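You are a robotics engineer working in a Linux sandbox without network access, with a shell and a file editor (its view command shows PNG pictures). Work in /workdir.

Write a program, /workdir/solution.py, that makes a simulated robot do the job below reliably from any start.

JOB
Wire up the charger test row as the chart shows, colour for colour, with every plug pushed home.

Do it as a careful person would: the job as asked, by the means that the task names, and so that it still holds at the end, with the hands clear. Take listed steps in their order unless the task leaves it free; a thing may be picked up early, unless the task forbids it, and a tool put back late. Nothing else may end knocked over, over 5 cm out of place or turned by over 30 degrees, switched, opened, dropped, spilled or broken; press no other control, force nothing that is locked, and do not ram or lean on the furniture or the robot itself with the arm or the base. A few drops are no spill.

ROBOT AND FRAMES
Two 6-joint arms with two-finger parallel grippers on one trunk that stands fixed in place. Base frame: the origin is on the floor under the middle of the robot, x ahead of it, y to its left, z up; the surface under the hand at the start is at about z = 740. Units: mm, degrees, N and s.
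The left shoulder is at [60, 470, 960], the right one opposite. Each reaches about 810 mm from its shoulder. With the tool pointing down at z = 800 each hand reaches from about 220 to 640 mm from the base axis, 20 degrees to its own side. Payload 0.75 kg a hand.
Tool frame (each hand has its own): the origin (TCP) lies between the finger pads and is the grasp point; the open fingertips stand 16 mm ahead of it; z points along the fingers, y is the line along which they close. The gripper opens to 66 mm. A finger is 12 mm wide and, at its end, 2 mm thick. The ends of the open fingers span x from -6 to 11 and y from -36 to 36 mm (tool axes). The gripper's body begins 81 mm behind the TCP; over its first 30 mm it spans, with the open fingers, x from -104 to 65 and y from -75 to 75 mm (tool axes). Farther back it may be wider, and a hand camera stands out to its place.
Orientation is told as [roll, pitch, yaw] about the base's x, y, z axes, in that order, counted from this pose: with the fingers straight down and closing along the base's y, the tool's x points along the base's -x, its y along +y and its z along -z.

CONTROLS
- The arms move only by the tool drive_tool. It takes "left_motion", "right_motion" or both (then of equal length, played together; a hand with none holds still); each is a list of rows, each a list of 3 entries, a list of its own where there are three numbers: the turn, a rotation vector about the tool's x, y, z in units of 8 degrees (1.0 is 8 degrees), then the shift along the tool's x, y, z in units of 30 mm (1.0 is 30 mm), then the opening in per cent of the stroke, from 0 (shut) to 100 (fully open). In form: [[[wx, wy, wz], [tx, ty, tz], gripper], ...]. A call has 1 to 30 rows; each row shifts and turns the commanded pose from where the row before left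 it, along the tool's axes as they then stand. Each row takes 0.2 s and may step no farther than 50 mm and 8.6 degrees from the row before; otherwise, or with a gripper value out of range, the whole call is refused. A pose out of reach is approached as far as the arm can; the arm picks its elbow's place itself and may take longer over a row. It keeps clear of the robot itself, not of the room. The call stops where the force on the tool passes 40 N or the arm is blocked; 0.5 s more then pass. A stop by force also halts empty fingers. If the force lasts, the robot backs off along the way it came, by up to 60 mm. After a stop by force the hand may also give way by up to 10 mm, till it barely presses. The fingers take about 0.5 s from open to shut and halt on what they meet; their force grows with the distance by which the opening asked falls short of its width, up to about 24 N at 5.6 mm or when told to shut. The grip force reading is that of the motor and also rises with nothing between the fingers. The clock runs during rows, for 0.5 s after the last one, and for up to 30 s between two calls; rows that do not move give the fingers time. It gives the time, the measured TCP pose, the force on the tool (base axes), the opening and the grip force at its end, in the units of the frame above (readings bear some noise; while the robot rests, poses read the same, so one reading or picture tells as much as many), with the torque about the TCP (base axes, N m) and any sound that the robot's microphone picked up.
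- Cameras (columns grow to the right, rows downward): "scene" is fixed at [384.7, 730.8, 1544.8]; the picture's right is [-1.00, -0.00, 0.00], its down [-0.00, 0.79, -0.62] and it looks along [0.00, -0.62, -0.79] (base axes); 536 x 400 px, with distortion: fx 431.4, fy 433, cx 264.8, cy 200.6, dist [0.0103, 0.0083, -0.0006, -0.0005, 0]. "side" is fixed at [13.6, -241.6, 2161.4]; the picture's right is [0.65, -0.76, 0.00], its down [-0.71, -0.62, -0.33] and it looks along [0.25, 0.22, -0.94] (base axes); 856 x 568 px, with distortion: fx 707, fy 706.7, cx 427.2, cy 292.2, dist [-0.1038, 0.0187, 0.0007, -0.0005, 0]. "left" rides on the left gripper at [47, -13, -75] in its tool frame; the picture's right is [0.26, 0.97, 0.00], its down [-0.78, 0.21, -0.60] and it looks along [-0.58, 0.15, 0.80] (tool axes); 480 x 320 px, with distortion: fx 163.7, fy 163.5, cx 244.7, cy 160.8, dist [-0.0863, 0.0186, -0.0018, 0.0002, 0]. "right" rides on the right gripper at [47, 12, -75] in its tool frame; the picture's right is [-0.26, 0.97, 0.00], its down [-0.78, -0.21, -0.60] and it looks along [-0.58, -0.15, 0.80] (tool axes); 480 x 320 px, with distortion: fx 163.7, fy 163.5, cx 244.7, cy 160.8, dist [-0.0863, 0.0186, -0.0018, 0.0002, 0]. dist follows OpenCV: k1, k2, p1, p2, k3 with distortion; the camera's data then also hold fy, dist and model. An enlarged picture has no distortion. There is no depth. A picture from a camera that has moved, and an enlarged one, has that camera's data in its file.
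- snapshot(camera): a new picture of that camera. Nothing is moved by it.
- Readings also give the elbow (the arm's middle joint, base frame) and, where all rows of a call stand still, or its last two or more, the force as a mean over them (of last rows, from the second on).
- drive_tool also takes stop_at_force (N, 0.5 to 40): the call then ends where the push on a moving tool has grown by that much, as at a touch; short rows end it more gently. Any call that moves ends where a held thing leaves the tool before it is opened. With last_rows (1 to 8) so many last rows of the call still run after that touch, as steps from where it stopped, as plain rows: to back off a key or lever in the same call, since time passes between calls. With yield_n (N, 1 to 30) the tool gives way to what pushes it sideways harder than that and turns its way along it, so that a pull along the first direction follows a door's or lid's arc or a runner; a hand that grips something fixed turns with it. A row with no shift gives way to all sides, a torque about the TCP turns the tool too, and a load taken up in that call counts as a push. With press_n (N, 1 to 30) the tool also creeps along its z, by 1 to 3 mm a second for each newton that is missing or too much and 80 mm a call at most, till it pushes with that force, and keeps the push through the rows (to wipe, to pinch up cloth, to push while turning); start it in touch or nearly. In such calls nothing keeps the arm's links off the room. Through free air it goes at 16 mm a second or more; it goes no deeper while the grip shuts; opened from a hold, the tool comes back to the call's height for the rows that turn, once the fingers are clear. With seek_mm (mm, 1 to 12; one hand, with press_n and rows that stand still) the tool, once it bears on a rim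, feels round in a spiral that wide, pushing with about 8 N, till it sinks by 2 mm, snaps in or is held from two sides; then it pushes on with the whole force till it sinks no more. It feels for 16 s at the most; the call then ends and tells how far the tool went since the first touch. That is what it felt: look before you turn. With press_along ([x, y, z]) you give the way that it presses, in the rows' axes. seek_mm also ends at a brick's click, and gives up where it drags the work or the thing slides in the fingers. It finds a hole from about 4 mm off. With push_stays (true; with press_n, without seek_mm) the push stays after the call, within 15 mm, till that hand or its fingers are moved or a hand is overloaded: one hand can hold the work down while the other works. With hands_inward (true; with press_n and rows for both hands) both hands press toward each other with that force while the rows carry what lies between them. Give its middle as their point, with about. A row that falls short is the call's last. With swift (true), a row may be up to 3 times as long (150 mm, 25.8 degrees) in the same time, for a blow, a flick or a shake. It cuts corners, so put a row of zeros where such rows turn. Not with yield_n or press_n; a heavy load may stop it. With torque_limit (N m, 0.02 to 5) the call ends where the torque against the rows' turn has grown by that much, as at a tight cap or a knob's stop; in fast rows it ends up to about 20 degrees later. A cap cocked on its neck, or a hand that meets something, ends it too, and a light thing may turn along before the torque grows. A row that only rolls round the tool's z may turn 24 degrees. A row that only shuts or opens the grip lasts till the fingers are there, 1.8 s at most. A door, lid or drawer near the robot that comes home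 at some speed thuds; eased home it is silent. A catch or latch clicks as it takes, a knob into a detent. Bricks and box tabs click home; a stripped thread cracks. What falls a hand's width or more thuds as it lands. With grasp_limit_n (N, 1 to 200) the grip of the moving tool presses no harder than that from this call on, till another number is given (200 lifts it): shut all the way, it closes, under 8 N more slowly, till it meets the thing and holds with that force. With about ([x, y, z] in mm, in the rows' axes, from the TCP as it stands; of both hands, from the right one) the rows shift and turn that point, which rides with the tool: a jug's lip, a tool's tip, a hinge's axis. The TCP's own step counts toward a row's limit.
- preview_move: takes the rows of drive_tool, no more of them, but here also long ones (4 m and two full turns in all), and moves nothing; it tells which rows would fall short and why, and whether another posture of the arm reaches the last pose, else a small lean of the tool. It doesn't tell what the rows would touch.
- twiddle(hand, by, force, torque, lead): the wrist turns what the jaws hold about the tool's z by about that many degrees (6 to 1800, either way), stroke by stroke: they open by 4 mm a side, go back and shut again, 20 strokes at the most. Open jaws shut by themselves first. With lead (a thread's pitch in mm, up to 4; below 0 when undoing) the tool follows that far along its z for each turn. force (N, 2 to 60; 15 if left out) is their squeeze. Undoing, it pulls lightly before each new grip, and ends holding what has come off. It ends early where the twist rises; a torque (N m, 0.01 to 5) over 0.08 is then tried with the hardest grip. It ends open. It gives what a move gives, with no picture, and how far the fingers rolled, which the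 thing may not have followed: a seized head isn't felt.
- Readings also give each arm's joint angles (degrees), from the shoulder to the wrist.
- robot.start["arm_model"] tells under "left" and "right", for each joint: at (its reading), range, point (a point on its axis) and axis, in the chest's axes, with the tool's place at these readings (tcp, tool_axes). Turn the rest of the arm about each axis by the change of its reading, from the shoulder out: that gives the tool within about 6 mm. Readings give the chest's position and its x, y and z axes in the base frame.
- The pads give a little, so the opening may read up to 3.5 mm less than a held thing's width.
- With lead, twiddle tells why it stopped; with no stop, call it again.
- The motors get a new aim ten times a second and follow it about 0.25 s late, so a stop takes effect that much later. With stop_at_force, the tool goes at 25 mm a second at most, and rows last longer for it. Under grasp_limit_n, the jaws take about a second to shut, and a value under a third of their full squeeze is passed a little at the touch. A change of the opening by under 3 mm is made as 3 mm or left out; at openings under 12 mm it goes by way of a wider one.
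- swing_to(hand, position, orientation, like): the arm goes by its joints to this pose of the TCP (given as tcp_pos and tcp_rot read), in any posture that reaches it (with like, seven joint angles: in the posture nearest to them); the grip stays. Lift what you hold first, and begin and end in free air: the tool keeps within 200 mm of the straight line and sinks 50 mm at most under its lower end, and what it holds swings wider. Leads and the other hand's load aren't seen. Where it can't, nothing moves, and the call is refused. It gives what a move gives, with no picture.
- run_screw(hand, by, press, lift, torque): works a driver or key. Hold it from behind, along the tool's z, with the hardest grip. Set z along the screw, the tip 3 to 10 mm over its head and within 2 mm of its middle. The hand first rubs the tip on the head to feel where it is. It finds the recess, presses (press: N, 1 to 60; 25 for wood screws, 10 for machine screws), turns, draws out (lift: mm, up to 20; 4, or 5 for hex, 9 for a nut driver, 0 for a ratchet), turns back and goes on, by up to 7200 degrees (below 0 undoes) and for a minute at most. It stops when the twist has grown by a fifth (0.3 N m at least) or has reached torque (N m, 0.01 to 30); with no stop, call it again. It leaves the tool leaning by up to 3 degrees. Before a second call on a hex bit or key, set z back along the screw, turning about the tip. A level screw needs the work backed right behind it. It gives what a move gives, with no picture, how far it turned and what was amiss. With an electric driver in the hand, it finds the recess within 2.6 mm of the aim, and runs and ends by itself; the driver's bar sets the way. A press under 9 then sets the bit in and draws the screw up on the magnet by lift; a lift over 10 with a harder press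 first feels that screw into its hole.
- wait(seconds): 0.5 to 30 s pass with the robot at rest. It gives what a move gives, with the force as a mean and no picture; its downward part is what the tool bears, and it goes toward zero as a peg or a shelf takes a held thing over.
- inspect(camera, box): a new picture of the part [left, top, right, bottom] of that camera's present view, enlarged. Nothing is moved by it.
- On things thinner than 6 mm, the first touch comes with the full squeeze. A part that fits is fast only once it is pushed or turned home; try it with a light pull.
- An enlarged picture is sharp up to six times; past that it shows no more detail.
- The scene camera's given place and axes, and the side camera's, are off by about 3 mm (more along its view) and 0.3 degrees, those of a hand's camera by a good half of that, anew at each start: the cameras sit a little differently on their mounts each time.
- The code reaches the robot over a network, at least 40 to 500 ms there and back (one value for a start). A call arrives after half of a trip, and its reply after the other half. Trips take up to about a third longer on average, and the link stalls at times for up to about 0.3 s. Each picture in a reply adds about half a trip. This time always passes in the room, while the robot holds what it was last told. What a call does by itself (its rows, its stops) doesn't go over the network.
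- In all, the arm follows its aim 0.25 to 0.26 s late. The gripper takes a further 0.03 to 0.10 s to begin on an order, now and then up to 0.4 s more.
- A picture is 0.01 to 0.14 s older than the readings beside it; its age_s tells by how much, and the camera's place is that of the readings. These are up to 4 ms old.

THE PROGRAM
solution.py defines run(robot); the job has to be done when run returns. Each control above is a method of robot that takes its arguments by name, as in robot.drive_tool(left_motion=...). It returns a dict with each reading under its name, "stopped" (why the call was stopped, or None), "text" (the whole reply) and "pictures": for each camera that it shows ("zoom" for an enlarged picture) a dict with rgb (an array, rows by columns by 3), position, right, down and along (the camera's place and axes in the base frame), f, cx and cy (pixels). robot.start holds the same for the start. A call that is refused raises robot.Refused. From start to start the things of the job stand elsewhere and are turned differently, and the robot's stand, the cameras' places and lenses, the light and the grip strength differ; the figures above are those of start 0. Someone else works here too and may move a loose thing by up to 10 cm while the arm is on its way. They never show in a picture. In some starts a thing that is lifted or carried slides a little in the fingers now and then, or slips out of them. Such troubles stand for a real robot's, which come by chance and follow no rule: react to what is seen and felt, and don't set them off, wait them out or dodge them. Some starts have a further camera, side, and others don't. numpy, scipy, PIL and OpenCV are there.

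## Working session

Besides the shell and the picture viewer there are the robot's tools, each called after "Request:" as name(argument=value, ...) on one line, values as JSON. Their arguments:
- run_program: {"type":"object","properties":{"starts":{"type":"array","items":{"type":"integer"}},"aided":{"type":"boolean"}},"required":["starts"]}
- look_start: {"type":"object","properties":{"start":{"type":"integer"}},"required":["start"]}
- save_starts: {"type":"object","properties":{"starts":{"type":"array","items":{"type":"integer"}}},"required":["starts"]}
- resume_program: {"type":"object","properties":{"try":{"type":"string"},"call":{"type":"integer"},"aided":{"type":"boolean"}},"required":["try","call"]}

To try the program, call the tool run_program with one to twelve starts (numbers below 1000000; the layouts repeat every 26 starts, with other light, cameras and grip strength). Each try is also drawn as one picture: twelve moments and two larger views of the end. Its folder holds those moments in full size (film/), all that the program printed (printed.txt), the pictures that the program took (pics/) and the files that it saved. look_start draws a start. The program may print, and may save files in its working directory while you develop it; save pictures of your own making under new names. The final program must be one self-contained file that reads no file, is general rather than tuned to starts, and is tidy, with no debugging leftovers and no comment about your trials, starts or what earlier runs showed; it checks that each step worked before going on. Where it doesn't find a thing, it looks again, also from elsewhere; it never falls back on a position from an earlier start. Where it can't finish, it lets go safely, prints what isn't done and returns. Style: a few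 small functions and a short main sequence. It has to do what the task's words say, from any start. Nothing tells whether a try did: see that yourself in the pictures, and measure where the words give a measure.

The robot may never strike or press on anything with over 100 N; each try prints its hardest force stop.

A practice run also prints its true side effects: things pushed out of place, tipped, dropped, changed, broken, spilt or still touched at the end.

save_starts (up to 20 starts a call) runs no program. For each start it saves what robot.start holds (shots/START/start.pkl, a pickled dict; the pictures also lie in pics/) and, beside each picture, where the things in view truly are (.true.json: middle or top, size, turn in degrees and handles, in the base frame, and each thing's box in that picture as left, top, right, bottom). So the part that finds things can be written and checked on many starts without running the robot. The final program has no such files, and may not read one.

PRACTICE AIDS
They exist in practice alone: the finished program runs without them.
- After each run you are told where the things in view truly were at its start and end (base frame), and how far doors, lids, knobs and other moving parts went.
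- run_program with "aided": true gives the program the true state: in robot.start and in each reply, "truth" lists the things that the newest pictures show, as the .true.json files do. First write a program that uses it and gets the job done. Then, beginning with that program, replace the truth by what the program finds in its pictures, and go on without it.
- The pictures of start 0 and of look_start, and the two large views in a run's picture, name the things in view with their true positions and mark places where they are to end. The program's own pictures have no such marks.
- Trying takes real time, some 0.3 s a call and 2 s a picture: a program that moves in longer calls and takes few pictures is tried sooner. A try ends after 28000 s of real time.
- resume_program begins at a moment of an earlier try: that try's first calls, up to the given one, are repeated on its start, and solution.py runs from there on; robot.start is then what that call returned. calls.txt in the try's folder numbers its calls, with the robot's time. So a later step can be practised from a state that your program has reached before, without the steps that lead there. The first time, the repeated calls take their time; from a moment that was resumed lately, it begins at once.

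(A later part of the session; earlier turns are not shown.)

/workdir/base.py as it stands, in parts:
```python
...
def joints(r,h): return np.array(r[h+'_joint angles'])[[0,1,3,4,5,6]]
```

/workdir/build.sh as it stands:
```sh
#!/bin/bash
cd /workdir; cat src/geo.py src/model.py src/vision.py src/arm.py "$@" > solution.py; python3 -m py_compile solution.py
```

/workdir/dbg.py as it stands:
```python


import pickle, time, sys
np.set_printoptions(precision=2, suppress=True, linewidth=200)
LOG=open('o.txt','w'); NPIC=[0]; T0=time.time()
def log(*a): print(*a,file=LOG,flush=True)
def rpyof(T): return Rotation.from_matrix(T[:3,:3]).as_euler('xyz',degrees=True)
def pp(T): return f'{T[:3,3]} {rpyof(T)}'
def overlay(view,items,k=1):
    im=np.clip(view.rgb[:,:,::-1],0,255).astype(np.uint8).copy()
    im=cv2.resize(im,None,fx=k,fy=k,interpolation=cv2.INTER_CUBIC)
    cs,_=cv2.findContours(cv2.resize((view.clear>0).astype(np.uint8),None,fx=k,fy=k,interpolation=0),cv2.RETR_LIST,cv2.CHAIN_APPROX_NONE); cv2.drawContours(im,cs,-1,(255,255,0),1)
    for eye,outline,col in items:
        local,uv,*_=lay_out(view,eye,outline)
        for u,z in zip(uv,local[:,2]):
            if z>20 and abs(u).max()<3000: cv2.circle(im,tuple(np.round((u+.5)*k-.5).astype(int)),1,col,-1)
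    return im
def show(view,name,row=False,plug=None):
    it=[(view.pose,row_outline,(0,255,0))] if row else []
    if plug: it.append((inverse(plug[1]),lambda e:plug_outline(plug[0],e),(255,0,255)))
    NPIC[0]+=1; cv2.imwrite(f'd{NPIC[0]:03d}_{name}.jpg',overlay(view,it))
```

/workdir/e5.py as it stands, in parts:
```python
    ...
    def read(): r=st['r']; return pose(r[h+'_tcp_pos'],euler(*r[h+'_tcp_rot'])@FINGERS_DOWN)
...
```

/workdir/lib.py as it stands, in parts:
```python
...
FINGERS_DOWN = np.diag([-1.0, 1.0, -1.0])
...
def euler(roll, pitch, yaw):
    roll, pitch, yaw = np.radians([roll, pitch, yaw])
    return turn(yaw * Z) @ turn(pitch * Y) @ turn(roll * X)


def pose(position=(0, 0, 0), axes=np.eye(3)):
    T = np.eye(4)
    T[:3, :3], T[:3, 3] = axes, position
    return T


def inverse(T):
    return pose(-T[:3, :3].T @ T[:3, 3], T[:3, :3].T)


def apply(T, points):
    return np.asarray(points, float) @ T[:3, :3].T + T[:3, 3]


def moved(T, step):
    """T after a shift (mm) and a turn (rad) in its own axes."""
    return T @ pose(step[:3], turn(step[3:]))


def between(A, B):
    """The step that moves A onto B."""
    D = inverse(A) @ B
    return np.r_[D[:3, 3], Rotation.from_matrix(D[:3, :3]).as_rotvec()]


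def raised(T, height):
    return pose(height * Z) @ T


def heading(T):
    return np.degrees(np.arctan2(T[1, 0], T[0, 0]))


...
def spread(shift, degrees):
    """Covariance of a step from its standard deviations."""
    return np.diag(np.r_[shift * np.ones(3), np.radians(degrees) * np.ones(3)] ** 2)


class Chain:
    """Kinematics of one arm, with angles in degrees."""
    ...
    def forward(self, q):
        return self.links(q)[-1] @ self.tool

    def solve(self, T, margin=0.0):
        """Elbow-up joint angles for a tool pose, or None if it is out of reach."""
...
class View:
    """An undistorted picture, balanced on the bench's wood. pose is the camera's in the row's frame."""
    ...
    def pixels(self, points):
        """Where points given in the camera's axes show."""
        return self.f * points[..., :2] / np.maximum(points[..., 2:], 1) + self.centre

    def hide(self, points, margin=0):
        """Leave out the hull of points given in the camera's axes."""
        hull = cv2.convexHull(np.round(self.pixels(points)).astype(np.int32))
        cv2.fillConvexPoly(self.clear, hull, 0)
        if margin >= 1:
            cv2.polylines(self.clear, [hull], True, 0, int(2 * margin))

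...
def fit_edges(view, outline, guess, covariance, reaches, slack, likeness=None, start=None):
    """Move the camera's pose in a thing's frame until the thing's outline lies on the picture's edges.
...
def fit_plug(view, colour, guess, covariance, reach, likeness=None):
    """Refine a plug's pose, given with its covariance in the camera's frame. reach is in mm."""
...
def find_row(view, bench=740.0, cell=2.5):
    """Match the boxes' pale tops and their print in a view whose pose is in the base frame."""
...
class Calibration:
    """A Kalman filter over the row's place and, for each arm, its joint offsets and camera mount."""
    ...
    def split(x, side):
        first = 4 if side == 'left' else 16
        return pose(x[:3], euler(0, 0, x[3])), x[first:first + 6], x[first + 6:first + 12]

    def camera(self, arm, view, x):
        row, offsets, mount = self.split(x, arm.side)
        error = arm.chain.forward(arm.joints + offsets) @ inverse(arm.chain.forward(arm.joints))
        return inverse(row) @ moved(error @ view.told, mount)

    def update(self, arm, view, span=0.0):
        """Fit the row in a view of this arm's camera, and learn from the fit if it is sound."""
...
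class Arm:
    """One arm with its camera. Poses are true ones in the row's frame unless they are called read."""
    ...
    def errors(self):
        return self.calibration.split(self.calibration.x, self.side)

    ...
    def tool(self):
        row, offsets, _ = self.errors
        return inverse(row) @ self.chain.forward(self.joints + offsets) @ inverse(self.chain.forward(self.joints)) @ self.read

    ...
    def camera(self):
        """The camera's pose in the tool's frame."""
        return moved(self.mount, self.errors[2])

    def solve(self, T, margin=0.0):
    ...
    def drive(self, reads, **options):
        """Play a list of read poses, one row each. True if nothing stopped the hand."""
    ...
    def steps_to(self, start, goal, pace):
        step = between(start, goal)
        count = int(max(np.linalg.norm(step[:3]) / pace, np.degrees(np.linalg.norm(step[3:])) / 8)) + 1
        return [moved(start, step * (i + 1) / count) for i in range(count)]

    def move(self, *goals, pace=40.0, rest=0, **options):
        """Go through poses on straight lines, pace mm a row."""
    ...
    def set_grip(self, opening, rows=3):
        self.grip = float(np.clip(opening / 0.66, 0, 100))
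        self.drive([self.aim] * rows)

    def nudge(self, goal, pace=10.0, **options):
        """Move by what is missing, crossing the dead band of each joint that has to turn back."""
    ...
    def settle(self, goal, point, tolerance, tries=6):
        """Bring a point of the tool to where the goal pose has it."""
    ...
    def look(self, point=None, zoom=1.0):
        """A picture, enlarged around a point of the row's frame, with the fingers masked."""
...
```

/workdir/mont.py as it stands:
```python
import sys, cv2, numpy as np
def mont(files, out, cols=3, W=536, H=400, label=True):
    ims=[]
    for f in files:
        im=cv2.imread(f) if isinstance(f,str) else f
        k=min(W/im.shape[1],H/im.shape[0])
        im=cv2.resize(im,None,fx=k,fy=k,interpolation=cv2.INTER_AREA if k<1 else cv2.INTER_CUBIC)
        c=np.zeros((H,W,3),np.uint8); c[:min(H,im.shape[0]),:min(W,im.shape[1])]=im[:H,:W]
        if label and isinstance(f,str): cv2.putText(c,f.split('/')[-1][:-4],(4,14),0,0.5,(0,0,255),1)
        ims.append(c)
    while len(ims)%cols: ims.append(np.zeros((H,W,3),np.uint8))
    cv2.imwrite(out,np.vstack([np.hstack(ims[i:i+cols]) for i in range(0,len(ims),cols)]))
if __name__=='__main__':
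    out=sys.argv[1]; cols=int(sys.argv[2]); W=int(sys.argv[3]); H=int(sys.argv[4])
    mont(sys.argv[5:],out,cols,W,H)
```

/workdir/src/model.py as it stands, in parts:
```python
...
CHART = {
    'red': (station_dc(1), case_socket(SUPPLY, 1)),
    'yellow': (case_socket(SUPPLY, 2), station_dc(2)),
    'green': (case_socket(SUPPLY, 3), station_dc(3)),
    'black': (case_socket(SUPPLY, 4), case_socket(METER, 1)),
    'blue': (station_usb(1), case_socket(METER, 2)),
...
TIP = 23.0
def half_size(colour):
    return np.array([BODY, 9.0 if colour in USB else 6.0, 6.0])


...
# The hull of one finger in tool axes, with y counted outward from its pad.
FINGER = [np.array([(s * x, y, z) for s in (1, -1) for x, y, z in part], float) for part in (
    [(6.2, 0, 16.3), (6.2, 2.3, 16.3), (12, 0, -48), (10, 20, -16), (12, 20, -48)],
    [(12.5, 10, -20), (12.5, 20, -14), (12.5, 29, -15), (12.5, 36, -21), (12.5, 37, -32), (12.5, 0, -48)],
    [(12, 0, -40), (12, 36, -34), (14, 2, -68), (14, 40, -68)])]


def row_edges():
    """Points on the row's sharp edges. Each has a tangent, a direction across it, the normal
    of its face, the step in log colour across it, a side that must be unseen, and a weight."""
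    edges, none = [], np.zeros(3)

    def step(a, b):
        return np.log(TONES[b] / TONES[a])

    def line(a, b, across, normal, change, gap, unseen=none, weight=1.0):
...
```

View /workdir/m.png

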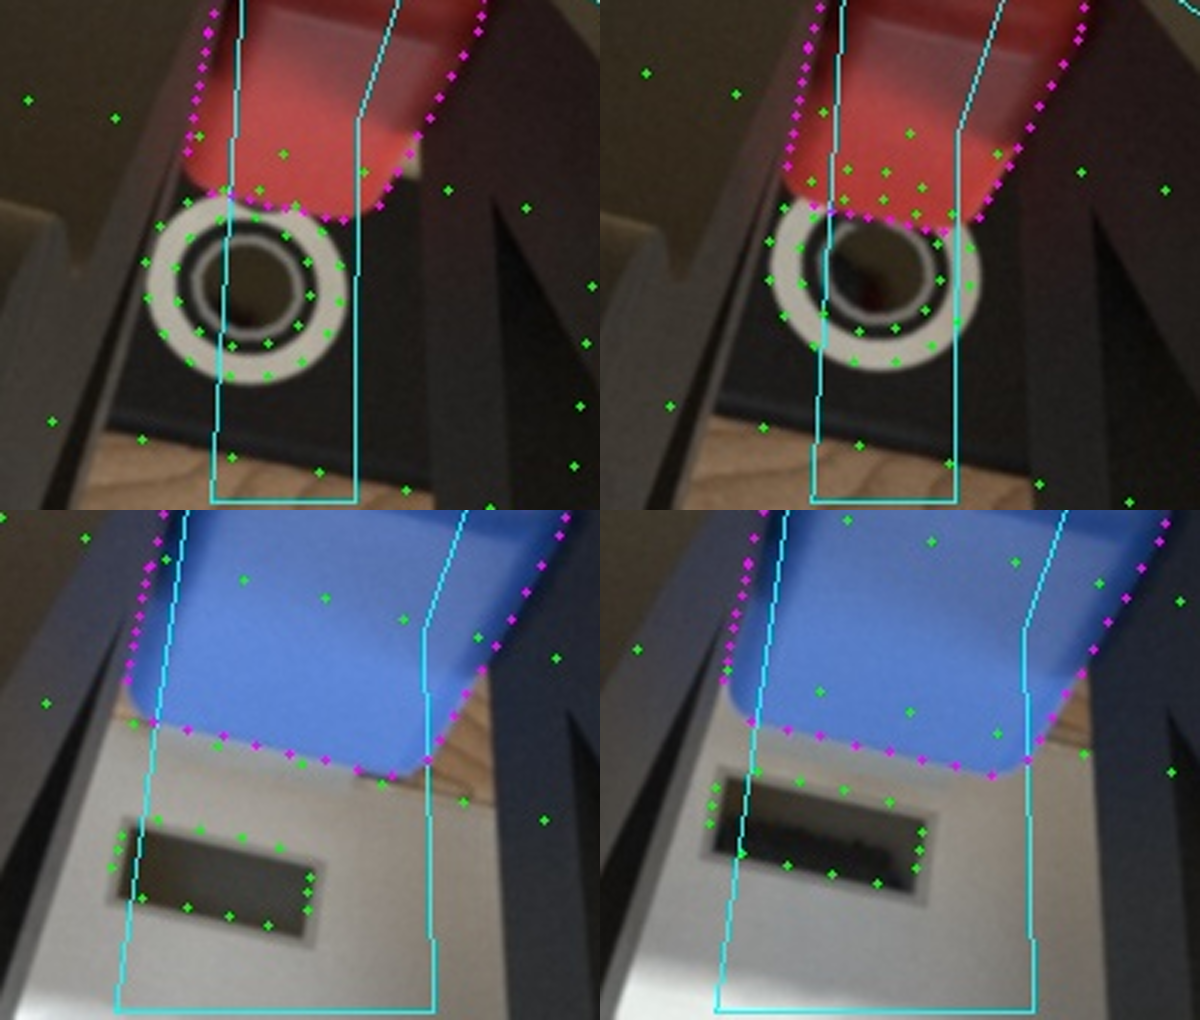

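```bash
cd /workdir && python3 - <<'EOF'
s=open('src/model.py').read()
old=s[s.index("FINGER = ["):s.index("def row_edges")]
new='''FINGER = [np.array([(s * x, y, z) for s in (1, -1) for x, y, z in part], float) for part in (
    [(6.2, 0.8, 16.3), (6.2, 2.8, 16.3), (6, 2.5, -48), (10, 20, -16), (12, 20, -48)],
    [(12.5, 10, -20), (12.5, 20, -14), (12.5, 29, -15), (12.5, 36, -21), (12.5, 37, -32), (12.5, 5, -48)],
    [(12, 5, -40), (12, 36, -34), (14, 6, -68), (14, 40, -68)])]


'''
open('src/model.py','w').write(s.replace(old,new))
EOF
cat > e9.py <<'EOF'
def flat(x,y,yaw,z=6): return pose([x,y,z],euler(0,0,yaw))
def grasp(plug,tilt,along=-1,gap=0.5):
    t=np.radians(tilt); R=euler(0,-tilt,0)@FINGERS_DOWN
    up=16*np.cos(t)+6*np.sin(t)-6+gap
    return plug@pose([along-up*np.tan(t),0,up],R)
def setup(robot):
    v=View(robot.inspect(camera='scene',box=[0,0,536,400])['pictures']['zoom']); sc,row=find_row(v); log('row',sc,pp(row))
    cal=Calibration(row); arms={s:Arm(robot,s,cal) for s in('left','right')}
    for s,sg in (('left',1),('right',-1)):
        a=arms[s]; a.move(pose([-150,sg*330,250],euler(0,-10,0)@FINGERS_DOWN))
    for s,sg in (('left',1),):
        a=arms[s]
        for i,(x,y,z,t,yaw) in enumerate(((-110,280,120,5,0),(-110,170,110,30,-20),(-120,330,110,25,-60),(-130,220,120,20,50))):
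            a.move(pose([x,sg*y,z],euler(0,-t,sg*yaw)@FINGERS_DOWN),rest=1); v=a.look(); g=v.pose; f=cal.update(a,v,span=(6,3,2,2)[i])
            log(s,f and (f.found,f.share,between(g,f.pose)*[1,1,1,57,57,57]))
    return cal,arms
def brief(a): return [l for l in a.reply['text'].split('\n') if not l.startswith(('left_','right_','chest','left joints','time'))]
REC=[]
class Glide:
    def __init__(s,a,point):
        s.a,s.point=a,point; s.centre=np.zeros(3); s.way=np.zeros(3); s.wrist=a.chain.solve(a.aim,-9)[3:]
    def J(s):
        a=s.a; q=a.joints; R=a.errors[0][:3,:3].T
        p=apply(a.chain.forward(q),s.point)
        return R@np.transpose([(apply(a.chain.forward(q+0.01*e),s.point)-p)/0.01 for e in np.eye(6)[:3]])
    def q(s): return (s.a.chain.solve(s.a.read,-9)[:3]+s.a.joints[:3])/2
    def step(s,d,gain,extra=np.zeros(3)):
        a=s.a; want=np.linalg.solve(s.J(),d)
        s.way=np.where(abs(want)>0.03,np.sign(want),s.way)
        lag=s.centre+s.way*a.PLAY[:3]
        aim=s.q()+want+lag
        ok=a.drive(a.steps_to(a.aim,a.chain.forward(np.r_[aim,s.wrist]),1.5))
        s.centre=s.centre+gain*(aim-s.q()-lag)
        REC.append((a.aim.copy(),a.read.copy(),a.joints.copy(),a.force.copy(),a.reply['left_moment']))
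        return ok
def one(robot,cal,a,colour,S,tilt):
    row=lambda: a.errors[0]
    t=max([t for t in robot.start['truth'] if t['name']==colour+' plug'],key=lambda t:t['centre'][1])
    plug=inverse(row())@pose(t['centre'],euler(0,0,t['yaw']+90)); log('truth',pp(plug))
    a.grip=36/.66
    a.move(raised(a.tool,60),raised(grasp(plug,10),100),raised(grasp(plug,10),60),rest=1)
    v=a.look(plug[:3,3],3); f=fit_plug(v,colour,inverse(v.pose)@plug,spread([5,5,1.5],[2,2,5]),5); plug=v.pose@f.pose; log('seen',pp(plug),f.found,f.share); show(v,'plug',plug=(colour,f.pose))
    plug=flat(*plug[:2,3],heading(plug)); G=grasp(plug,tilt)
    a.move(raised(G,25)); a.settle(raised(G,15),[0,0,10],1.5); a.nudge(raised(G,3)); log('err',a.tool[:3,3]-G[:3,3])
    for i in range(2):
        a.nudge(G); log('err',a.tool[:3,3]-G[:3,3],a.force)
    v=a.look(plug[:3,3],5); f=fit_plug(v,colour,inverse(v.pose)@plug,spread([2,2,1],[2,2,3]),3); show(v,'pre',plug=(colour,f.pose)); held=a.camera@f.pose; log('pre',pp(v.pose@f.pose),pp(inverse(G)@plug),pp(held),f.share)
    a.set_grip(0,5); log('closed',a.opening,a.reply['left_grip_force'])
    a.move(raised(G,40))
    def inhand(held,name,sock=False):
        v=a.look((a.tool@held)[:3,3],4); f=fit_plug(v,colour,inverse(a.camera)@held,spread([1.5,1,1.5],[1,4,1.5]),2); held=a.camera@f.pose
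        log(name,pp(held),f.found,f.share,'world',rpyof(a.tool@held),'tip',apply(a.tool@held,TIP*X)-S)
        if sock:
            v.hide(apply(f.pose,half_size(colour)*np.array([[i,j,k] for i in(1,-1) for j in (1,-1) for k in (1,-1)])),3)
            g=fit_edges(v,row_outline,v.pose,spread(1,0.1),[10,8,5,3,3],0.2); log('  sock',g.found,g.share,g.pose[:3,3]-v.pose[:3,3],'tip',apply(g.pose@f.pose,TIP*X)-S)
            d=apply(g.pose@f.pose,TIP*X)-apply(a.tool@held,TIP*X); v.pose=g.pose
        show(v,name,row=True,plug=(colour,f.pose))
        return (held,d) if sock else held
    nominal=inverse(G)@plug; nominal[[0,2],3]=held[[0,2],3]
    held=inhand(nominal,'lifted')
    def at(d): return pose(S+[-TIP,0,0]+d)@inverse(held)
    for d in ([-40,0,45],[-25,20,40]):
        a.move(at(np.array(d)),rest=1); v=a.look(); g=v.pose; f=cal.update(a,v); log('row',f and (f.found,f.share,between(g,f.pose)*[1,1,1,57,57,57]))
    a.move(at(np.array([-30,0,0]))); a.nudge(at(np.array([-25,0,0])))
    held=inhand(held,'front'); a.nudge(at(np.array([-23,0,0])))
    sv=robot.start['pictures']
    def scene(name):
        V=View(sv['scene']); u=V.pixels(apply(inverse(V.told)@row(),S)); h=np.array(sv['scene']['rgb'].shape[1::-1])/12
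        r=robot.inspect(camera='scene',box=[int(x) for x in np.r_[u-h,u+h]]); show(View(r['pictures']['zoom']),name)
        T=[t for t in r['truth'] if t['name']==colour+' plug']; log('  truth',T and min(T,key=lambda t:np.linalg.norm(np.array(t['centre'])-a.read[:3,3])))
    g=Glide(a,apply(held,TIP*X)); corr=np.zeros(3)
    err=lambda: apply(a.tool@held,TIP*X)+corr-S
    def go(dx,gain):
        e=err(); ok=g.step(np.array([dx,-e[1],-e[2]]),gain); log('g',err(),rpyof(a.tool@held),g.J()@(g.centre-free),a.force,brief(a)); return ok
    free=np.zeros(3)
    for i in range(4): go(3,0.7)
    held,corr=inhand(held,'a',True)
    while err()[0]<-6: go(1.5,0.4)
    held,corr=inhand(held,'b',True)
    while err()[0]<-2.5: go(1.2,0.4)
    free=g.centre.copy()
    for i in range(25):
        if not go(1.5,0.4 if err()[0]<4 else 0.8): break
        p=(g.J()@(g.centre-free))[0]
        if err()[0]<3.5 and p>3: log('blocked'); break
        if p>12: break
    scene('pushed'); held,corr=inhand(held,'pushed',True)
    a.aim=a.read
    a.set_grip(28); a.move(moved(a.tool,np.array([0,0,-40,0,0,0])),rest=1); scene('end')
def run(robot):
    cal,arms=setup(robot); a=arms['left']
    one(robot,cal,a,'red',CHART['red'][0],35)
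    one(robot,cal,a,'blue',CHART['blue'][0],25)
    pickle.dump(REC,open('D.pkl','wb'))
EOF
./build.sh dbg.py e9.py
```

```text
(no output)
```

Request:
run_program(starts=[25], aided=true)

```text
start 25: the program ran to its end; ended at 185 s after 125 calls; force stops 1, the hardest at 40 N; side effects: none; picture: runs/013_start25/film.png
truly, at the start (base frame, mm): red lead middle [471.0, 219.0, 744.0]; red plug middle [486.0, 381.0, 746.0], turned 0.0 degrees; red plug middle [430.0, 62.0, 746.0], turned 160.0 degrees; yellow lead middle [365.0, -228.0, 743.0]; yellow plug middle [367.0, -60.0, 746.0], turned 0.0 degrees; yellow plug middle [364.0, -396.0, 746.0], turned 179.0 degrees; green lead middle [332.0, 6.0, 742.0]; green plug middle [352.0, 321.0, 746.0], turned -3.0 degrees; green plug middle [313.0, -309.0, 746.0], turned 177.0 degrees; black lead middle [501.0, 6.0, 743.0]; black plug middle [523.0, 203.0, 746.0], turned -7.0 degrees; black plug middle [473.0, -190.0, 746.0], turned 172.0 degrees; blue lead middle [267.0, 38.0, 742.0]; blue plug middle [304.0, 351.0, 746.0], turned -7.0 degrees; blue plug middle [229.0, -275.0, 746.0], turned 173.0 degrees; white lead middle [460.0, 130.0, 743.0]
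truly, at the end (base frame, mm): red lead middle [436.0, 245.0, 751.0]; red plug middle [552.0, 319.0, 770.0], turned -96.0 degrees; red plug middle [418.0, 99.0, 746.0], turned -164.0 degrees; yellow lead middle [365.0, -228.0, 743.0]; yellow plug middle [367.0, -60.0, 746.0], turned 0.0 degrees; yellow plug middle [364.0, -396.0, 746.0], turned 179.0 degrees; green lead middle [332.0, 6.0, 742.0]; green plug middle [352.0, 321.0, 746.0], turned -3.0 degrees; green plug middle [313.0, -309.0, 746.0], turned 177.0 degrees; black lead middle [501.0, 6.0, 743.0]; black plug middle [523.0, 203.0, 746.0], turned -7.0 degrees; black plug middle [473.0, -190.0, 746.0], turned 172.0 degrees; blue lead middle [348.0, 73.0, 755.0]; blue plug middle [546.0, 265.0, 807.0], turned -96.0 degrees; blue plug middle [239.0, -216.0, 746.0], turned 164.0 degrees; white lead middle [459.0, 130.0, 743.0]
```

```bash
cd /workdir/runs/013_start25 && tail -n +6 o.txt | cut -c1-230 && python3 ../../mont.py ../../m.png 4 400 280 d*_a.jpg d*_b.jpg d*_pushed.jpg d*_end.jpg d*lifted.jpg
```

```text
truth [-88.68 395.67   6.66] [ 0.    0.   96.41]
seen [-88.35 400.44   3.41] [ 2.11  1.25 96.23] 51 0.9622641509433962
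err [ 0.86 -1.    2.41]
err [ 0.86  0.68 -0.02] [ 6.1 -5.2  4.9]
err [0.46 0.53 0.02] [ 4.6 -1.3  4.1]
pre [-88.93 400.67   4.62] [ 0.46  0.28 95.75] [-0.82  0.   14.06] [-180.  -35. -180.] [ 0.48  2.49 14.91] [-179.66  -35.56 -179.7 ] 0.6590909090909091
closed 10.9 27.7
lifted [-0.26  2.07 15.33] [-178.06  -34.52  177.54] 25 0.8064516129032258 world [ 1.65 -0.58 98.18] tip [-96.3   76.11   5.3 ]
row (86, 0.7049180327868853, array([-0.01,  0.18,  1.44, -0.22,  0.16,  0.09]))
row (116, 0.8787878787878788, array([ 0.11,  0.32,  0.2 , -0.14, -0.01,  0.12]))
front [-0.09  1.77 16.07] [-177.68  -34.19  177.25] 25 0.78125 world [ 0.79  0.14 -0.76] tip [-27.47  -0.31  -4.55]
g [-18.39  -1.52   1.57] [ 0.09 -0.25 -0.09] [-2.22  0.15 -1.57] [-0.8  0.4 -0.3] []
g [-13.86  -1.66  -0.05] [-0.16 -0.82  0.2 ] [-1.89  1.04 -0.34] [-8.1  2.2  7.8] []
g [-11.68   0.24  -1.42] [-0.06 -0.72  0.35] [-1.74  0.83  0.29] [-9.1  1.9  6.6] []
g [-9.22 -0.5  -0.25] [-0.23 -0.81  0.55] [-1.99  1.32 -0.07] [-8.3  4.1  6.2] []
a [-0.2   1.8  16.33] [-177.49  -33.63  177.51] 26 0.8125 world [ 0.11 -1.38  0.35] tip [-8.98 -0.56 -0.17]
  sock 14 0.7 [-0.03 -0.57 -0.61] tip [-8.66 -1.25 -1.06]
g [-7.2   0.48 -0.45] [ 0.07 -1.57  0.45] [-1.99  0.88  0.07] [-7.6  0.2  7.6] []
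g [-5.24  1.79  0.18] [ 0.07 -1.67  0.35] [-2.29 -0.02 -0.1 ] [-7.7  1.7  6.8] []
b [-0.31  1.81 16.47] [-177.27  -33.33  177.63] 28 0.875 world [ 0.35 -1.98  0.27] tip [-5.39  2.45  1.14]
  sock 9 0.6923076923076923 [-0.08 -0.89 -0.43] tip [-4.9   1.55  0.78]
g [-2.96  0.52  0.76] [ 0.17 -2.15  0.46] [-2.51 -0.13 -0.28] [-9.2  3.   6.8] []
g [-1.85  0.17 -0.  ] [ 0.17 -2.05  0.36] [-2.68 -0.25 -0.51] [-9.5  3.4  6.1] []
g [-0.76 -0.21  0.16] [ 0.17 -2.15  0.46] [ 0.17  0.16 -0.07] [-9.   2.8  6.3] []
g [ 1.28 -0.06  0.36] [ 0.11 -2.55  0.46] [0.45 0.17 0.18] [-8.7  3.6  7.1] []
g [ 2.05  0.09 -0.26] [ 0.11 -2.54  0.56] [0.73 0.25 0.29] [-8.9  3.3  7.9] []
g [ 2.33  0.77 -0.8 ] [ 0.22 -2.37  0.71] [1.01 0.07 0.44] [-14.8   5.9  12.1] []
g [ 4.35  1.18 -0.34] [ 0.13 -2.46  1.16] [0.68 0.01 0.51] [-10.5   5.4   9.7] []
g [ 4.76  0.99 -0.45] [ 0.04 -2.45  1.21] [ 1.36 -0.87  0.55] [-13.6   7.4  10.3] []
g [ 6.05  0.95 -0.37] [ 0.06 -2.96  1.06] [ 2.87 -1.89  2.14] [-14.    5.6  11.2] []
g [ 6.42  1.02 -0.44] [-0.01 -2.85  1.2 ] [ 3.5  -2.53  2.36] [-17.3   8.1  13.2] []
g [ 6.9   1.03 -0.45] [-0.01 -2.85  1.21] [ 3.85 -3.25  2.2 ] [-17.6   9.3  12.4] []
g [ 7.64  1.03 -0.9 ] [-0.06 -2.63  1.35] [ 3.53 -3.79  2.  ] [-24.   10.8  16.1] []
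g [ 8.6   0.98 -2.18] [-0.09 -2.83  1.45] [ 5.08 -4.6   4.9 ] [-22.7   9.4  15.2] []
g [ 9.    0.86 -2.57] [ 0.02 -2.64  1.5 ] [ 5.14 -4.95  6.  ] [-11.1   7.1   0.9] []
g [ 9.04  0.75 -1.88] [-0.09 -2.83  1.75] [ 6.64 -5.04  8.02] [-13.1   8.3   3.4] []
g [ 9.04  0.82 -1.9 ] [ 0.   -2.76  1.61] [ 7.68 -5.71  9.38] [-15.2   9.9   2.4] []
g [ 9.03  0.72 -1.96] [ 0.1  -2.66  1.56] [ 8.4  -6.15 10.52] [-15.9   7.1   2. ] []
g [10.06  0.66 -1.4 ] [ 0.14 -2.96  1.42] [ 9.54 -6.83 12.22] [-12.7   7.6   1. ] []
g [11.63  0.78 -0.08] [-0.13 -3.14  1.65] [ 9.41 -7.74 12.37] [-11.3  10.2   0.9] ['heard: snap']
g [14.41  0.85  0.95] [-0.05 -3.75  1.56] [ 9.66 -8.29 13.11] [-24.7  11.5  14.2] []
g [14.79  0.85  0.85] [-0.06 -3.85  1.56] [10.86 -9.37 12.58] [-30.5  14.   19.8] []
g [14.81  1.18  0.66] [-0.21 -3.73  1.85] [ 11.55 -10.01  11.56] [-7.1  1.8  5.7] ['stops so far: 1, the hardest at 40 N', 'stopped in row 1 (left hand): the force on the tool passed its limit at 40 N (the readings are from after 
  truth {'name': 'red plug', 'centre': [552.0, 319.0, 770.0], 'size': [12.0, 12.0, 46.0], 'yaw': -96.0, 'tilt': 91, 'foot_top_z': [763.0, 776.0]}
pushed [ 1.55  1.98 16.19] [-177.79  -34.73  178.74] 24 0.7272727272727273 world [-0.06 -2.38  0.86] tip [12.71  1.84 -0.42]
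  sock 6 0.75 [ 0.66 -0.    0.27] tip [13.59  1.64 -0.6 ]
  truth {'name': 'red plug', 'centre': [552.0, 319.0, 770.0], 'size': [12.0, 12.0, 46.0], 'yaw': -96.0, 'tilt': 90, 'foot_top_z': [764.0, 776.0]}
truth [-267.23  346.84    6.21] [ 0.    0.   89.36]
seen [-265.11  350.83    3.28] [ 0.36  0.76 89.5 ] 56 1.0
err [ 0.53 -0.87  3.39]
err [ 0.96 -1.01  0.66] [ 4.7 -8.  12.8]
err [ 0.91 -0.93  0.55] [ 0.9 -5.4 14. ]
pre [-265.8  351.8    4.4] [ 1.17  0.28 90.03] [-0.91  0.   13.15] [-180.  -25. -180.] [-1.46  3.03 15.74] [-178.46  -25.18  179.3 ] 0.74
closed 16.8 28.3
lifted [-1.5   1.52 15.59] [-179.62  -25.86  179.58] 35 0.9459459459459459 world [ 0.12  0.3  89.52] tip [-264.78   86.79  -26.09]
row (171, 0.7772727272727272, array([-0.43, -0.15,  0.1 , -0.04,  0.03,  0.16]))
row (148, 0.8505747126436781, array([-0.33,  0.21, -0.02,  0.  , -0.07,  0.12]))
front [-1.11  1.28 14.8 ] [-179.48  -25.97  179.02] 34 0.8947368421052632 world [-0.27 -0.05  0.72] tip [-25.5   -0.74  -0.57]
g [-20.62   0.42  -2.37] [0.08 0.43 0.17] [ 0.84 -0.13  1.53] [-10.8   4.6   3. ] ['stops so far: 1, the hardest at 40 N']
g [-17.37   0.34  -0.48] [ 0.12 -0.08  0.21] [1.45 0.03 2.41] [-5.1  1.9  3.1] ['stops so far: 1, the hardest at 40 N']
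g [-14.98  -0.25   0.01] [ 0.09 -0.27  0.11] [ 1.65 -0.02  2.21] [-11.3   5.1   2.4] ['stops so far: 1, the hardest at 40 N']
g [-11.23  -0.64   0.96] [-0.13 -0.56  0.42] [0.95 0.54 1.36] [-11.5   5.4   2.6] ['stops so far: 1, the hardest at 40 N']
a [-0.89  1.23 14.38] [-179.2   -26.74  178.99] 33 0.8918918918918919 world [0.13 0.21 0.45] tip [-11.62  -0.67   0.93]
  sock 28 0.5 [ 0.67 -0.39 -0.82] tip [-10.87  -1.29  -0.2 ]
g [-9.39 -0.32  0.38] [0.14 0.21 0.55] [0.71 0.85 1.06] [-12.6   4.5   1.8] ['stops so far: 1, the hardest at 40 N']
g [-7.33  0.02  0.16] [0.13 0.1  0.95] [0.48 1.05 1.03] [-8.8  4.1  4.3] ['stops so far: 1, the hardest at 40 N']
g [-5.84 -0.11 -1.26] [0.12 0.1  0.85] [0.44 0.91 1.54] [-11.9   5.2   3.9] ['stops so far: 1, the hardest at 40 N']
b [-0.75  1.24 14.22] [-179.12  -26.45  179.1 ] 34 0.918918918918919 world [ 0.26 -0.18  0.75] tip [-6.78  0.48  0.06]
  sock 30 0.4918032786885246 [ 0.77 -0.35 -0.54] tip [-5.78 -0.14 -0.87]
g [-5.1   0.09 -0.68] [ 0.17 -0.18  0.71] [0.54 0.68 1.69] [-10.9   4.3   2.5] ['stops so far: 1, the hardest at 40 N']
g [-3.3   0.82  0.19] [ 0.16 -0.36  0.71] [0.28 0.42 1.63] [-12.    5.2   2.8] ['stops so far: 1, the hardest at 40 N']
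g [-2.02  0.56 -0.71] [ 0.07 -0.36  0.77] [ 0.22 -0.01  1.94] [-10.9   6.5   3.5] ['stops so far: 1, the hardest at 40 N']
g [-0.24 -0.35  0.07] [ 0.04 -0.55  0.86] [-0.19  0.41 -0.18] [-11.5   7.    2.6] ['stops so far: 1, the hardest at 40 N']
g [0.85 0.15 0.52] [-0.05 -0.65  0.92] [ 0.06  0.24 -0.23] [-10.7   4.1   3.2] ['stops so far: 1, the hardest at 40 N']
g [ 2.02 -0.17 -0.58] [-0.14 -0.64  0.88] [ 0.16  0.04 -0.  ] [-13.2   4.7   2.6] ['stops so far: 1, the hardest at 40 N']
g [ 2.92  0.04 -0.62] [-0.14 -0.63  0.88] [0.29 0.13 0.14] [-15.1   5.    2.4] ['stops so far: 1, the hardest at 40 N']
g [ 3.75  0.4  -0.55] [-0.16 -0.85  1.38] [0.95 0.25 0.67] [-10.    4.5   4.1] ['stops so far: 1, the hardest at 40 N']
g [ 3.84  0.34 -0.66] [-0.17 -0.85  1.38] [1.41 0.13 0.79] [-14.2   5.9   3.7] ['stops so far: 1, the hardest at 40 N']
g [ 4.61  0.47 -0.67] [-0.17 -0.85  1.38] [1.71 0.01 1.09] [-16.9   7.3   3.9] ['stops so far: 1, the hardest at 40 N']
g [ 4.91  0.46 -0.77] [-0.17 -0.85  1.48] [ 2.5  -0.16  1.4 ] [-18.9   7.2   3.8] ['stops so far: 1, the hardest at 40 N']
g [ 5.    0.36 -0.66] [-0.05 -0.66  1.33] [ 2.8  -0.25  1.58] [-18.9   7.5   5.6] ['stops so far: 1, the hardest at 40 N']
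g [ 5.9   0.18 -0.64] [-0.25 -0.74  1.54] [ 3.26 -0.41  2.03] [-13.4   4.8   6.4] ['stops so far: 1, the hardest at 40 N']
g [ 6.02  0.3  -0.69] [-0.24 -0.84  1.64] [ 4.72 -0.55  3.06] [-18.5   8.8   7.1] ['stops so far: 1, the hardest at 40 N']
g [ 6.32  0.18 -0.7 ] [-0.25 -0.84  1.64] [ 5.49 -0.65  3.35] [-26.1  10.8   5.9] ['stops so far: 1, the hardest at 40 N']
g [ 6.71  0.11 -0.69] [-0.14 -0.65  1.69] [ 5.37 -0.23  3.25] [-27.2  11.    4.5] ['stops so far: 1, the hardest at 40 N']
g [ 7.13  0.21 -0.83] [-0.21 -0.55  1.75] [ 5.92 -0.72  3.84] [-28.   10.7   8.2] ['stops so far: 1, the hardest at 40 N']
g [ 9.35  0.21 -0.89] [-0.13 -0.65  1.7 ] [ 4.94 -0.79  4.04] [-23.4   8.7   4.9] ['stops so far: 1, the hardest at 40 N']
g [11.01  0.16 -1.08] [-0.14 -0.74  1.6 ] [ 4.73 -0.8   5.  ] [-25.6  10.8   4.9] ['heard: snap', 'stops so far: 1, the hardest at 40 N']
g [11.17  0.02 -1.09] [-0.13 -0.66  1.7 ] [ 5.39 -0.63  5.48] [-28.5  11.6   4.6] ['stops so far: 1, the hardest at 40 N']
g [11.33  0.1  -1.11] [-0.12 -0.65  1.7 ] [ 6.34 -0.6   6.47] [-27.3  10.6   6.4] ['stops so far: 1, the hardest at 40 N']
g [11.41  0.12 -1.27] [-0.21 -0.55  1.76] [ 7.3  -0.76  7.29] [-33.5  14.    5.4] ['stops so far: 1, the hardest at 40 N']
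g [11.65 -0.08 -1.26] [-0.12 -0.55  1.7 ] [ 8.11 -0.57  8.05] [-35.4  12.    9.8] ['stops so far: 1, the hardest at 40 N']
g [11.3   0.17 -1.05] [ 0.15 -0.69  1.74] [10.08  0.1   9.37] [-6.9  1.9  2.7] ['stops so far: 1, the hardest at 40 N']
g [11.27  0.22 -1.01] [ 0.15 -0.58  1.74] [10.71 -0.31  9.82] [-8.6  4.5  2. ] ['stops so far: 1, the hardest at 40 N']
g [11.23  0.17 -0.99] [-0.01 -0.47  1.75] [11.7  -0.69 10.45] [-14.2   5.3   0.6] ['stops so far: 1, the hardest at 40 N']
g [11.22  0.1  -1.  ] [-0.02 -0.47  1.75] [12.63 -0.72 11.03] [-11.5   3.6   2. ] ['stops so far: 1, the hardest at 40 N']
  truth {'name': 'blue plug', 'centre': [546.0, 265.0, 807.0], 'size': [18.0, 12.0, 45.0], 'yaw': -96.0, 'tilt': 92, 'foot_top_z': [800.0, 814.0]}
pushed [-0.66  1.24 14.13] [-178.98  -25.6   179.37] 34 0.8947368421052632 world [ 0.25 -1.32  1.52] tip [10.09  0.61  0.31]
  sock 22 0.7096774193548387 [ 0.4  -0.59 -0.55] tip [10.85 -0.12 -0.42]
  truth {'name': 'blue plug', 'centre': [546.0, 265.0, 807.0], 'size': [18.0, 12.0, 45.0], 'yaw': -96.0, 'tilt': 92, 'foot_top_z': [800.0, 814.0]}
```

View /workdir/m.png

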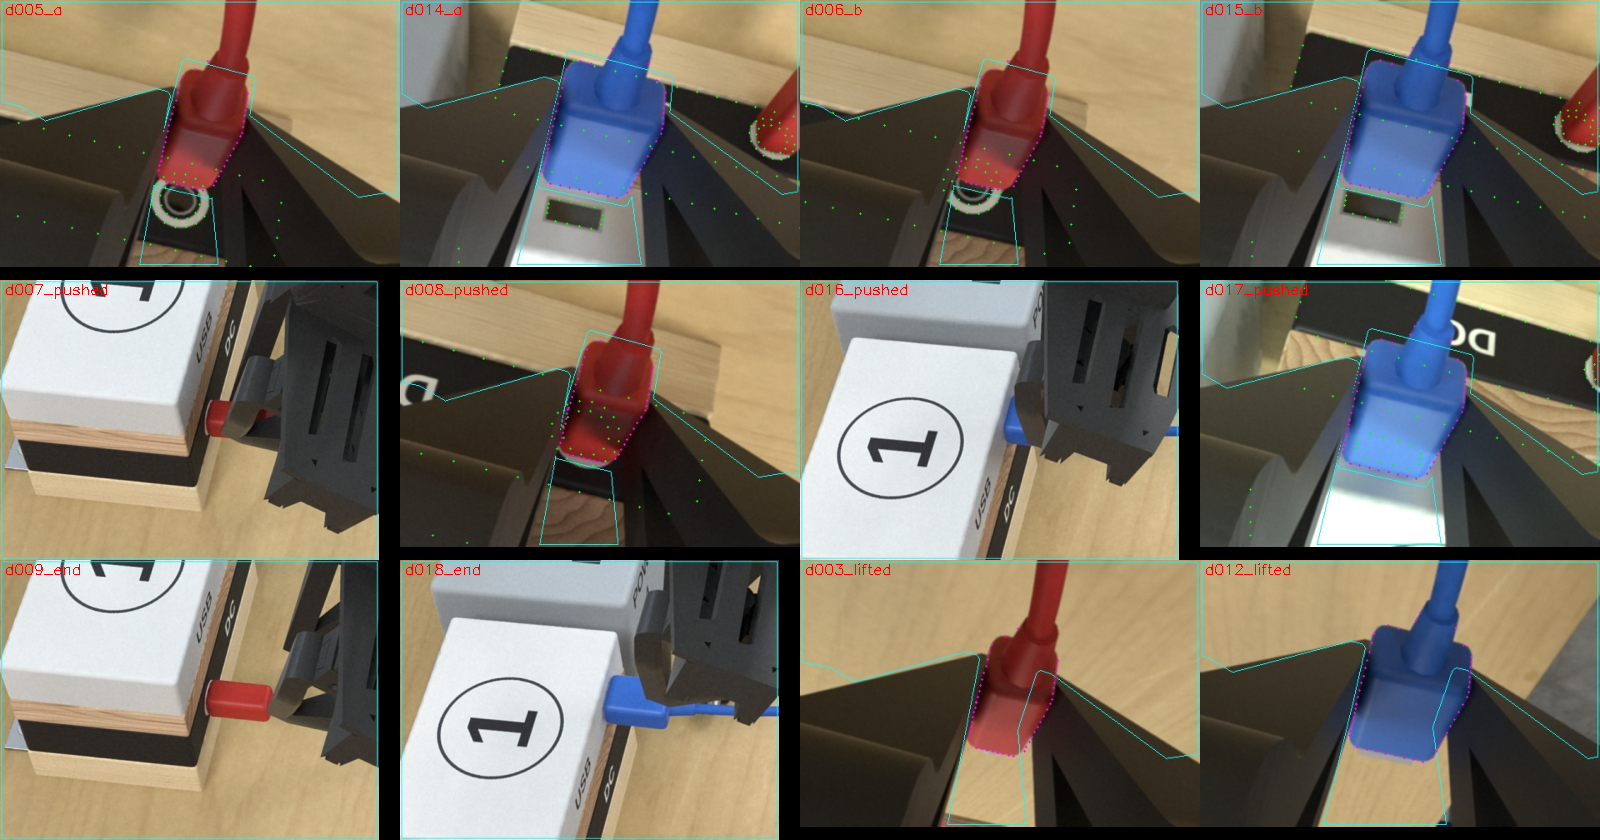

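```bash
cd /workdir && cat > an9.py <<'EOF'
from lib import *
st=pickle.load(open('shots/25/start.pkl','rb')); ch=Chain(st,'left')
D=pickle.load(open(sys.argv[1],'rb'))
L=[];Tq=[]
for i,(aim,read,q,F,M) in enumerate(D):
    J=np.transpose([ (lambda B:np.r_[(B[:3,3]-ch.forward(q)[:3,3])/1000, Rotation.from_matrix(B[:3,:3]@ch.forward(q)[:3,:3].T).as_rotvec()])(ch.forward(q+0.01*e))/np.radians(0.01) for e in np.eye(6)])
    tau=-J.T@np.r_[F,M]; lag=ch.solve(aim,-9)-ch.solve(read,-9); L.append(lag); Tq.append(tau)
    if 8<i<32 or i>46: print(i,aim[:3,3]-read[:3,3],round(np.linalg.norm(aim[:3,3]-read[:3,3]),1),lag,tau)
EOF
python3 an9.py runs/013_start25/D.pkl; sed -n 50,62p runs/013_start25/calls.txt
```

```text
9 [ 0.36  2.68 -4.16] 5.0 [-0.08  0.63 -0.16 -2.03  0.56  1.74] [ 0.2   1.87 -1.71  0.01 -0.08  0.08]
10 [ 0.63  2.61 -4.33] 5.1 [-0.1   0.69 -0.22 -2.21  0.5   1.85] [ 0.1   2.25 -1.52 -0.07 -0.02 -0.01]
11 [ 1.36  1.78 -3.79] 4.4 [-0.09  0.7  -0.23 -4.96  0.33  4.53] [ 0.5   3.26 -2.83 -0.08 -0.41  0.03]
12 [-0.41 -1.21 -3.69] 3.9 [ 0.22  0.57  0.02 -6.45  0.09  5.61] [ 1.25  2.73 -1.91 -0.18 -0.9  -0.11]
13 [ 1.02 -2.27 -3.46] 4.3 [ 0.3   0.73 -0.27 -6.92  0.13  6.01] [ 1.6   2.4  -3.17 -0.09 -1.13  0.03]
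14 [ 1.01 -3.15 -2.91] 4.4 [ 0.39  0.67 -0.57 -0.14  0.22 -0.58] [ 0.96  2.88 -2.83 -0.28 -0.86 -0.17]
15 [ 1.62 -3.85 -3.  ] 5.1 [ 0.44  0.77 -0.64 -2.32  0.19  1.45] [ 1.45  3.21 -3.8  -0.14 -1.1   0.01]
16 [ 2.32 -4.82 -2.7 ] 6.0 [ 0.52  0.83 -0.78 -2.9   0.2   2.05] [ 1.99  2.74 -4.25 -0.19 -1.32 -0.03]
17 [ 2.79 -5.59 -2.  ] 6.6 [ 0.59  0.8  -0.69 -6.72  0.15  5.72] [ 1.62  3.46 -5.76 -0.28 -1.23 -0.05]
18 [ 3.3  -6.43  0.24] 7.2 [ 0.62  0.54 -0.84 -2.95  0.12  1.84] [ 1.52  3.   -5.64 -0.45 -1.27 -0.2 ]
19 [ 8.66 -8.81 17.09] 21.1 [ 0.63 -1.34 -0.71 -6.15 -0.05  5.01] [ 1.81 -1.89 -4.93 -0.31 -0.94 -0.11]
20 [ 9.9  -9.49 18.7 ] 23.2 [ 0.6  -1.42 -0.97 -4.1  -0.15  2.66] [ 2.11 -1.27 -5.34 -0.55 -0.82 -0.3 ]
21 [ 10.83 -10.41  20.02] 25.0 [ 0.68 -1.48 -1.06 -5.47 -0.13  4.21] [ 2.52 -2.17 -6.59 -0.37 -1.31 -0.08]
22 [ 11.87 -11.06  21.52] 27.0 [ 0.69 -1.56 -1.13 -6.92 -0.21  5.72] [ 1.56 -2.49 -6.77 -0.51 -1.49 -0.2 ]
23 [ 11.98 -11.68  22.74] 28.2 [ 0.75 -1.69 -1.25 -4.06 -0.15  3.05] [ 2.24 -2.51 -5.94 -0.49 -1.51 -0.23]
24 [ 11.54 -12.18  22.5 ] 28.1 [ 0.85 -1.66 -1.22 -4.46 -0.07  3.21] [ 3.33 -2.34 -5.64 -0.42 -1.45 -0.18]
25 [  5.66 -11.03   6.42] 14.0 [ 0.9   0.02 -1.28  0.58 -0.13 -1.62] [ 2.45  2.06 -6.94 -0.57 -1.69 -0.25]
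26 [  6.68 -11.9    5.49] 14.7 [ 0.95  0.3  -1.64  1.99 -0.13 -3.03] [ 2.78  3.76 -7.8  -0.55 -1.89 -0.19]
27 [0. 0. 0.] 0.0 [0. 0. 0. 0. 0. 0.] [-0.16  1.62 -1.2  -0.03 -0.12  0.02]
28 [ 2.22  0.06 -2.91] 3.7 [-0.17  0.7  -0.65  0.4   0.13 -0.06] [-0.16 -0.13 -3.52 -0.16 -1.74  0.07]
29 [ 1.63 -0.07 -2.97] 3.4 [-0.21  0.66 -0.63  0.97  0.22 -0.52] [-0.01  0.4  -1.48 -0.16 -1.08 -0.07]
30 [ 1.94 -0.07 -3.38] 3.9 [-0.21  0.76 -0.72  0.92  0.23 -0.32] [ 0.02 -0.48 -3.9  -0.16 -1.9   0.05]
31 [ 1.21  0.75 -4.22] 4.4 [-0.26  0.75 -0.53  0.87  0.15 -0.51] [ 0.11 -0.15 -3.68 -0.22 -1.69 -0.01]
47 [ 5.49 -1.56 -0.73] 5.8 [-0.21  0.73 -0.98  0.33 -0.41 -0.42] [-0.15  0.81 -3.74 -0.39 -2.44 -0.15]
48 [ 6.72 -1.84 -0.17] 7.0 [-0.27  0.82 -1.28  0.6  -0.3  -0.78] [ 0.63  0.6  -5.55 -0.38 -3.22 -0.14]
49 [ 7.48 -2.11  0.21] 7.8 [-0.27  0.86 -1.4   0.57 -0.33 -0.74] [-0.12 -0.6  -8.29 -0.49 -4.08 -0.01]
50 [ 8.33 -2.2   0.67] 8.6 [-0.33  0.82 -1.31  0.41 -0.75 -0.59] [-0.27 -1.45 -9.1  -0.54 -4.34  0.01]
51 [ 9.38 -2.56  1.41] 9.8 [-0.3   0.83 -1.41  0.07 -0.88 -0.31] [-0.38 -0.14 -8.67 -0.56 -4.69 -0.03]
52 [ 8.48 -2.58  2.12] 9.1 [-0.27  0.61 -1.16  0.12 -0.98 -0.17] [-0.41 -1.19 -7.89 -0.51 -4.14 -0.02]
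53 [ 8.43 -2.75  3.09] 9.4 [-0.23  0.49 -1.12  0.   -0.96  0.1 ] [ 0.   -1.22 -8.55 -0.58 -4.25 -0.04]
54 [ 9.8  -2.86  3.85] 10.9 [-0.3   0.51 -1.24 -0.06 -1.16  0.06] [-0.26 -1.61 -9.56 -0.59 -4.59  0.03]
55 [10.87 -3.05  4.76] 12.3 [-0.33  0.51 -1.39 -0.09 -1.18  0.1 ] [-0.4  -0.87 -8.83 -0.65 -4.58 -0.03]
56 [11.97 -3.27  5.67] 13.6 [-0.32  0.51 -1.5  -0.38 -1.28  0.32] [ -0.17  -2.08 -11.44  -0.62  -5.59   0.1 ]
57 [12.96 -3.27  6.67] 14.9 [-0.39  0.47 -1.61 -0.26 -1.35  0.28] [ -1.3   -0.33 -10.79  -0.97  -5.71  -0.07]
58 [14.59 -3.56  7.59] 16.8 [-0.56  0.54 -1.94  0.5  -1.35 -0.44] [-0.65  0.74 -1.42 -0.06 -0.61  0.11]
59 [15.51 -4.08  8.16] 18.0 [-0.54  0.57 -2.04  0.33 -1.5  -0.25] [ 0.37 -0.35 -2.97  0.03 -1.6   0.12]
60 [16.77 -4.21  8.92] 19.5 [-0.51  0.62 -2.19 -0.19 -1.55  0.19] [-0.44 -1.48 -5.04 -0.28 -2.19  0.08]
61 [17.95 -4.39  9.7 ] 20.9 [-0.54  0.66 -2.39 -0.19 -1.55  0.19] [-0.66 -0.65 -3.78 -0.25 -1.85  0.08]
50 78.1 s drive_tool
51 79.6 s drive_tool
52 82.9 s drive_tool
53 84.3 s drive_tool
54 85.7 s drive_tool
55 87.1 s drive_tool
56 88.6 s drive_tool
57 90.1 s drive_tool
58 93.3 s drive_tool
59 94.7 s drive_tool
60 96.2 s drive_tool
61 96.7 s inspect
62 97.6 s inspect
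```

```bash
cd /workdir && sed -n 108,126p runs/013_start25/calls.txt; cat runs/013_start25/printed.txt | head
```

```text
108 162.1 s drive_tool
109 163.2 s drive_tool
110 164.7 s drive_tool
111 165.8 s drive_tool
112 167.2 s drive_tool
113 168.7 s drive_tool
114 170.1 s drive_tool
115 171.3 s drive_tool
116 172.8 s drive_tool
117 174.7 s drive_tool
118 176.0 s drive_tool
119 177.4 s drive_tool
120 178.6 s drive_tool
121 179.1 s inspect
122 179.8 s inspect
123 182.0 s drive_tool
124 183.6 s drive_tool
125 184.1 s inspect
```

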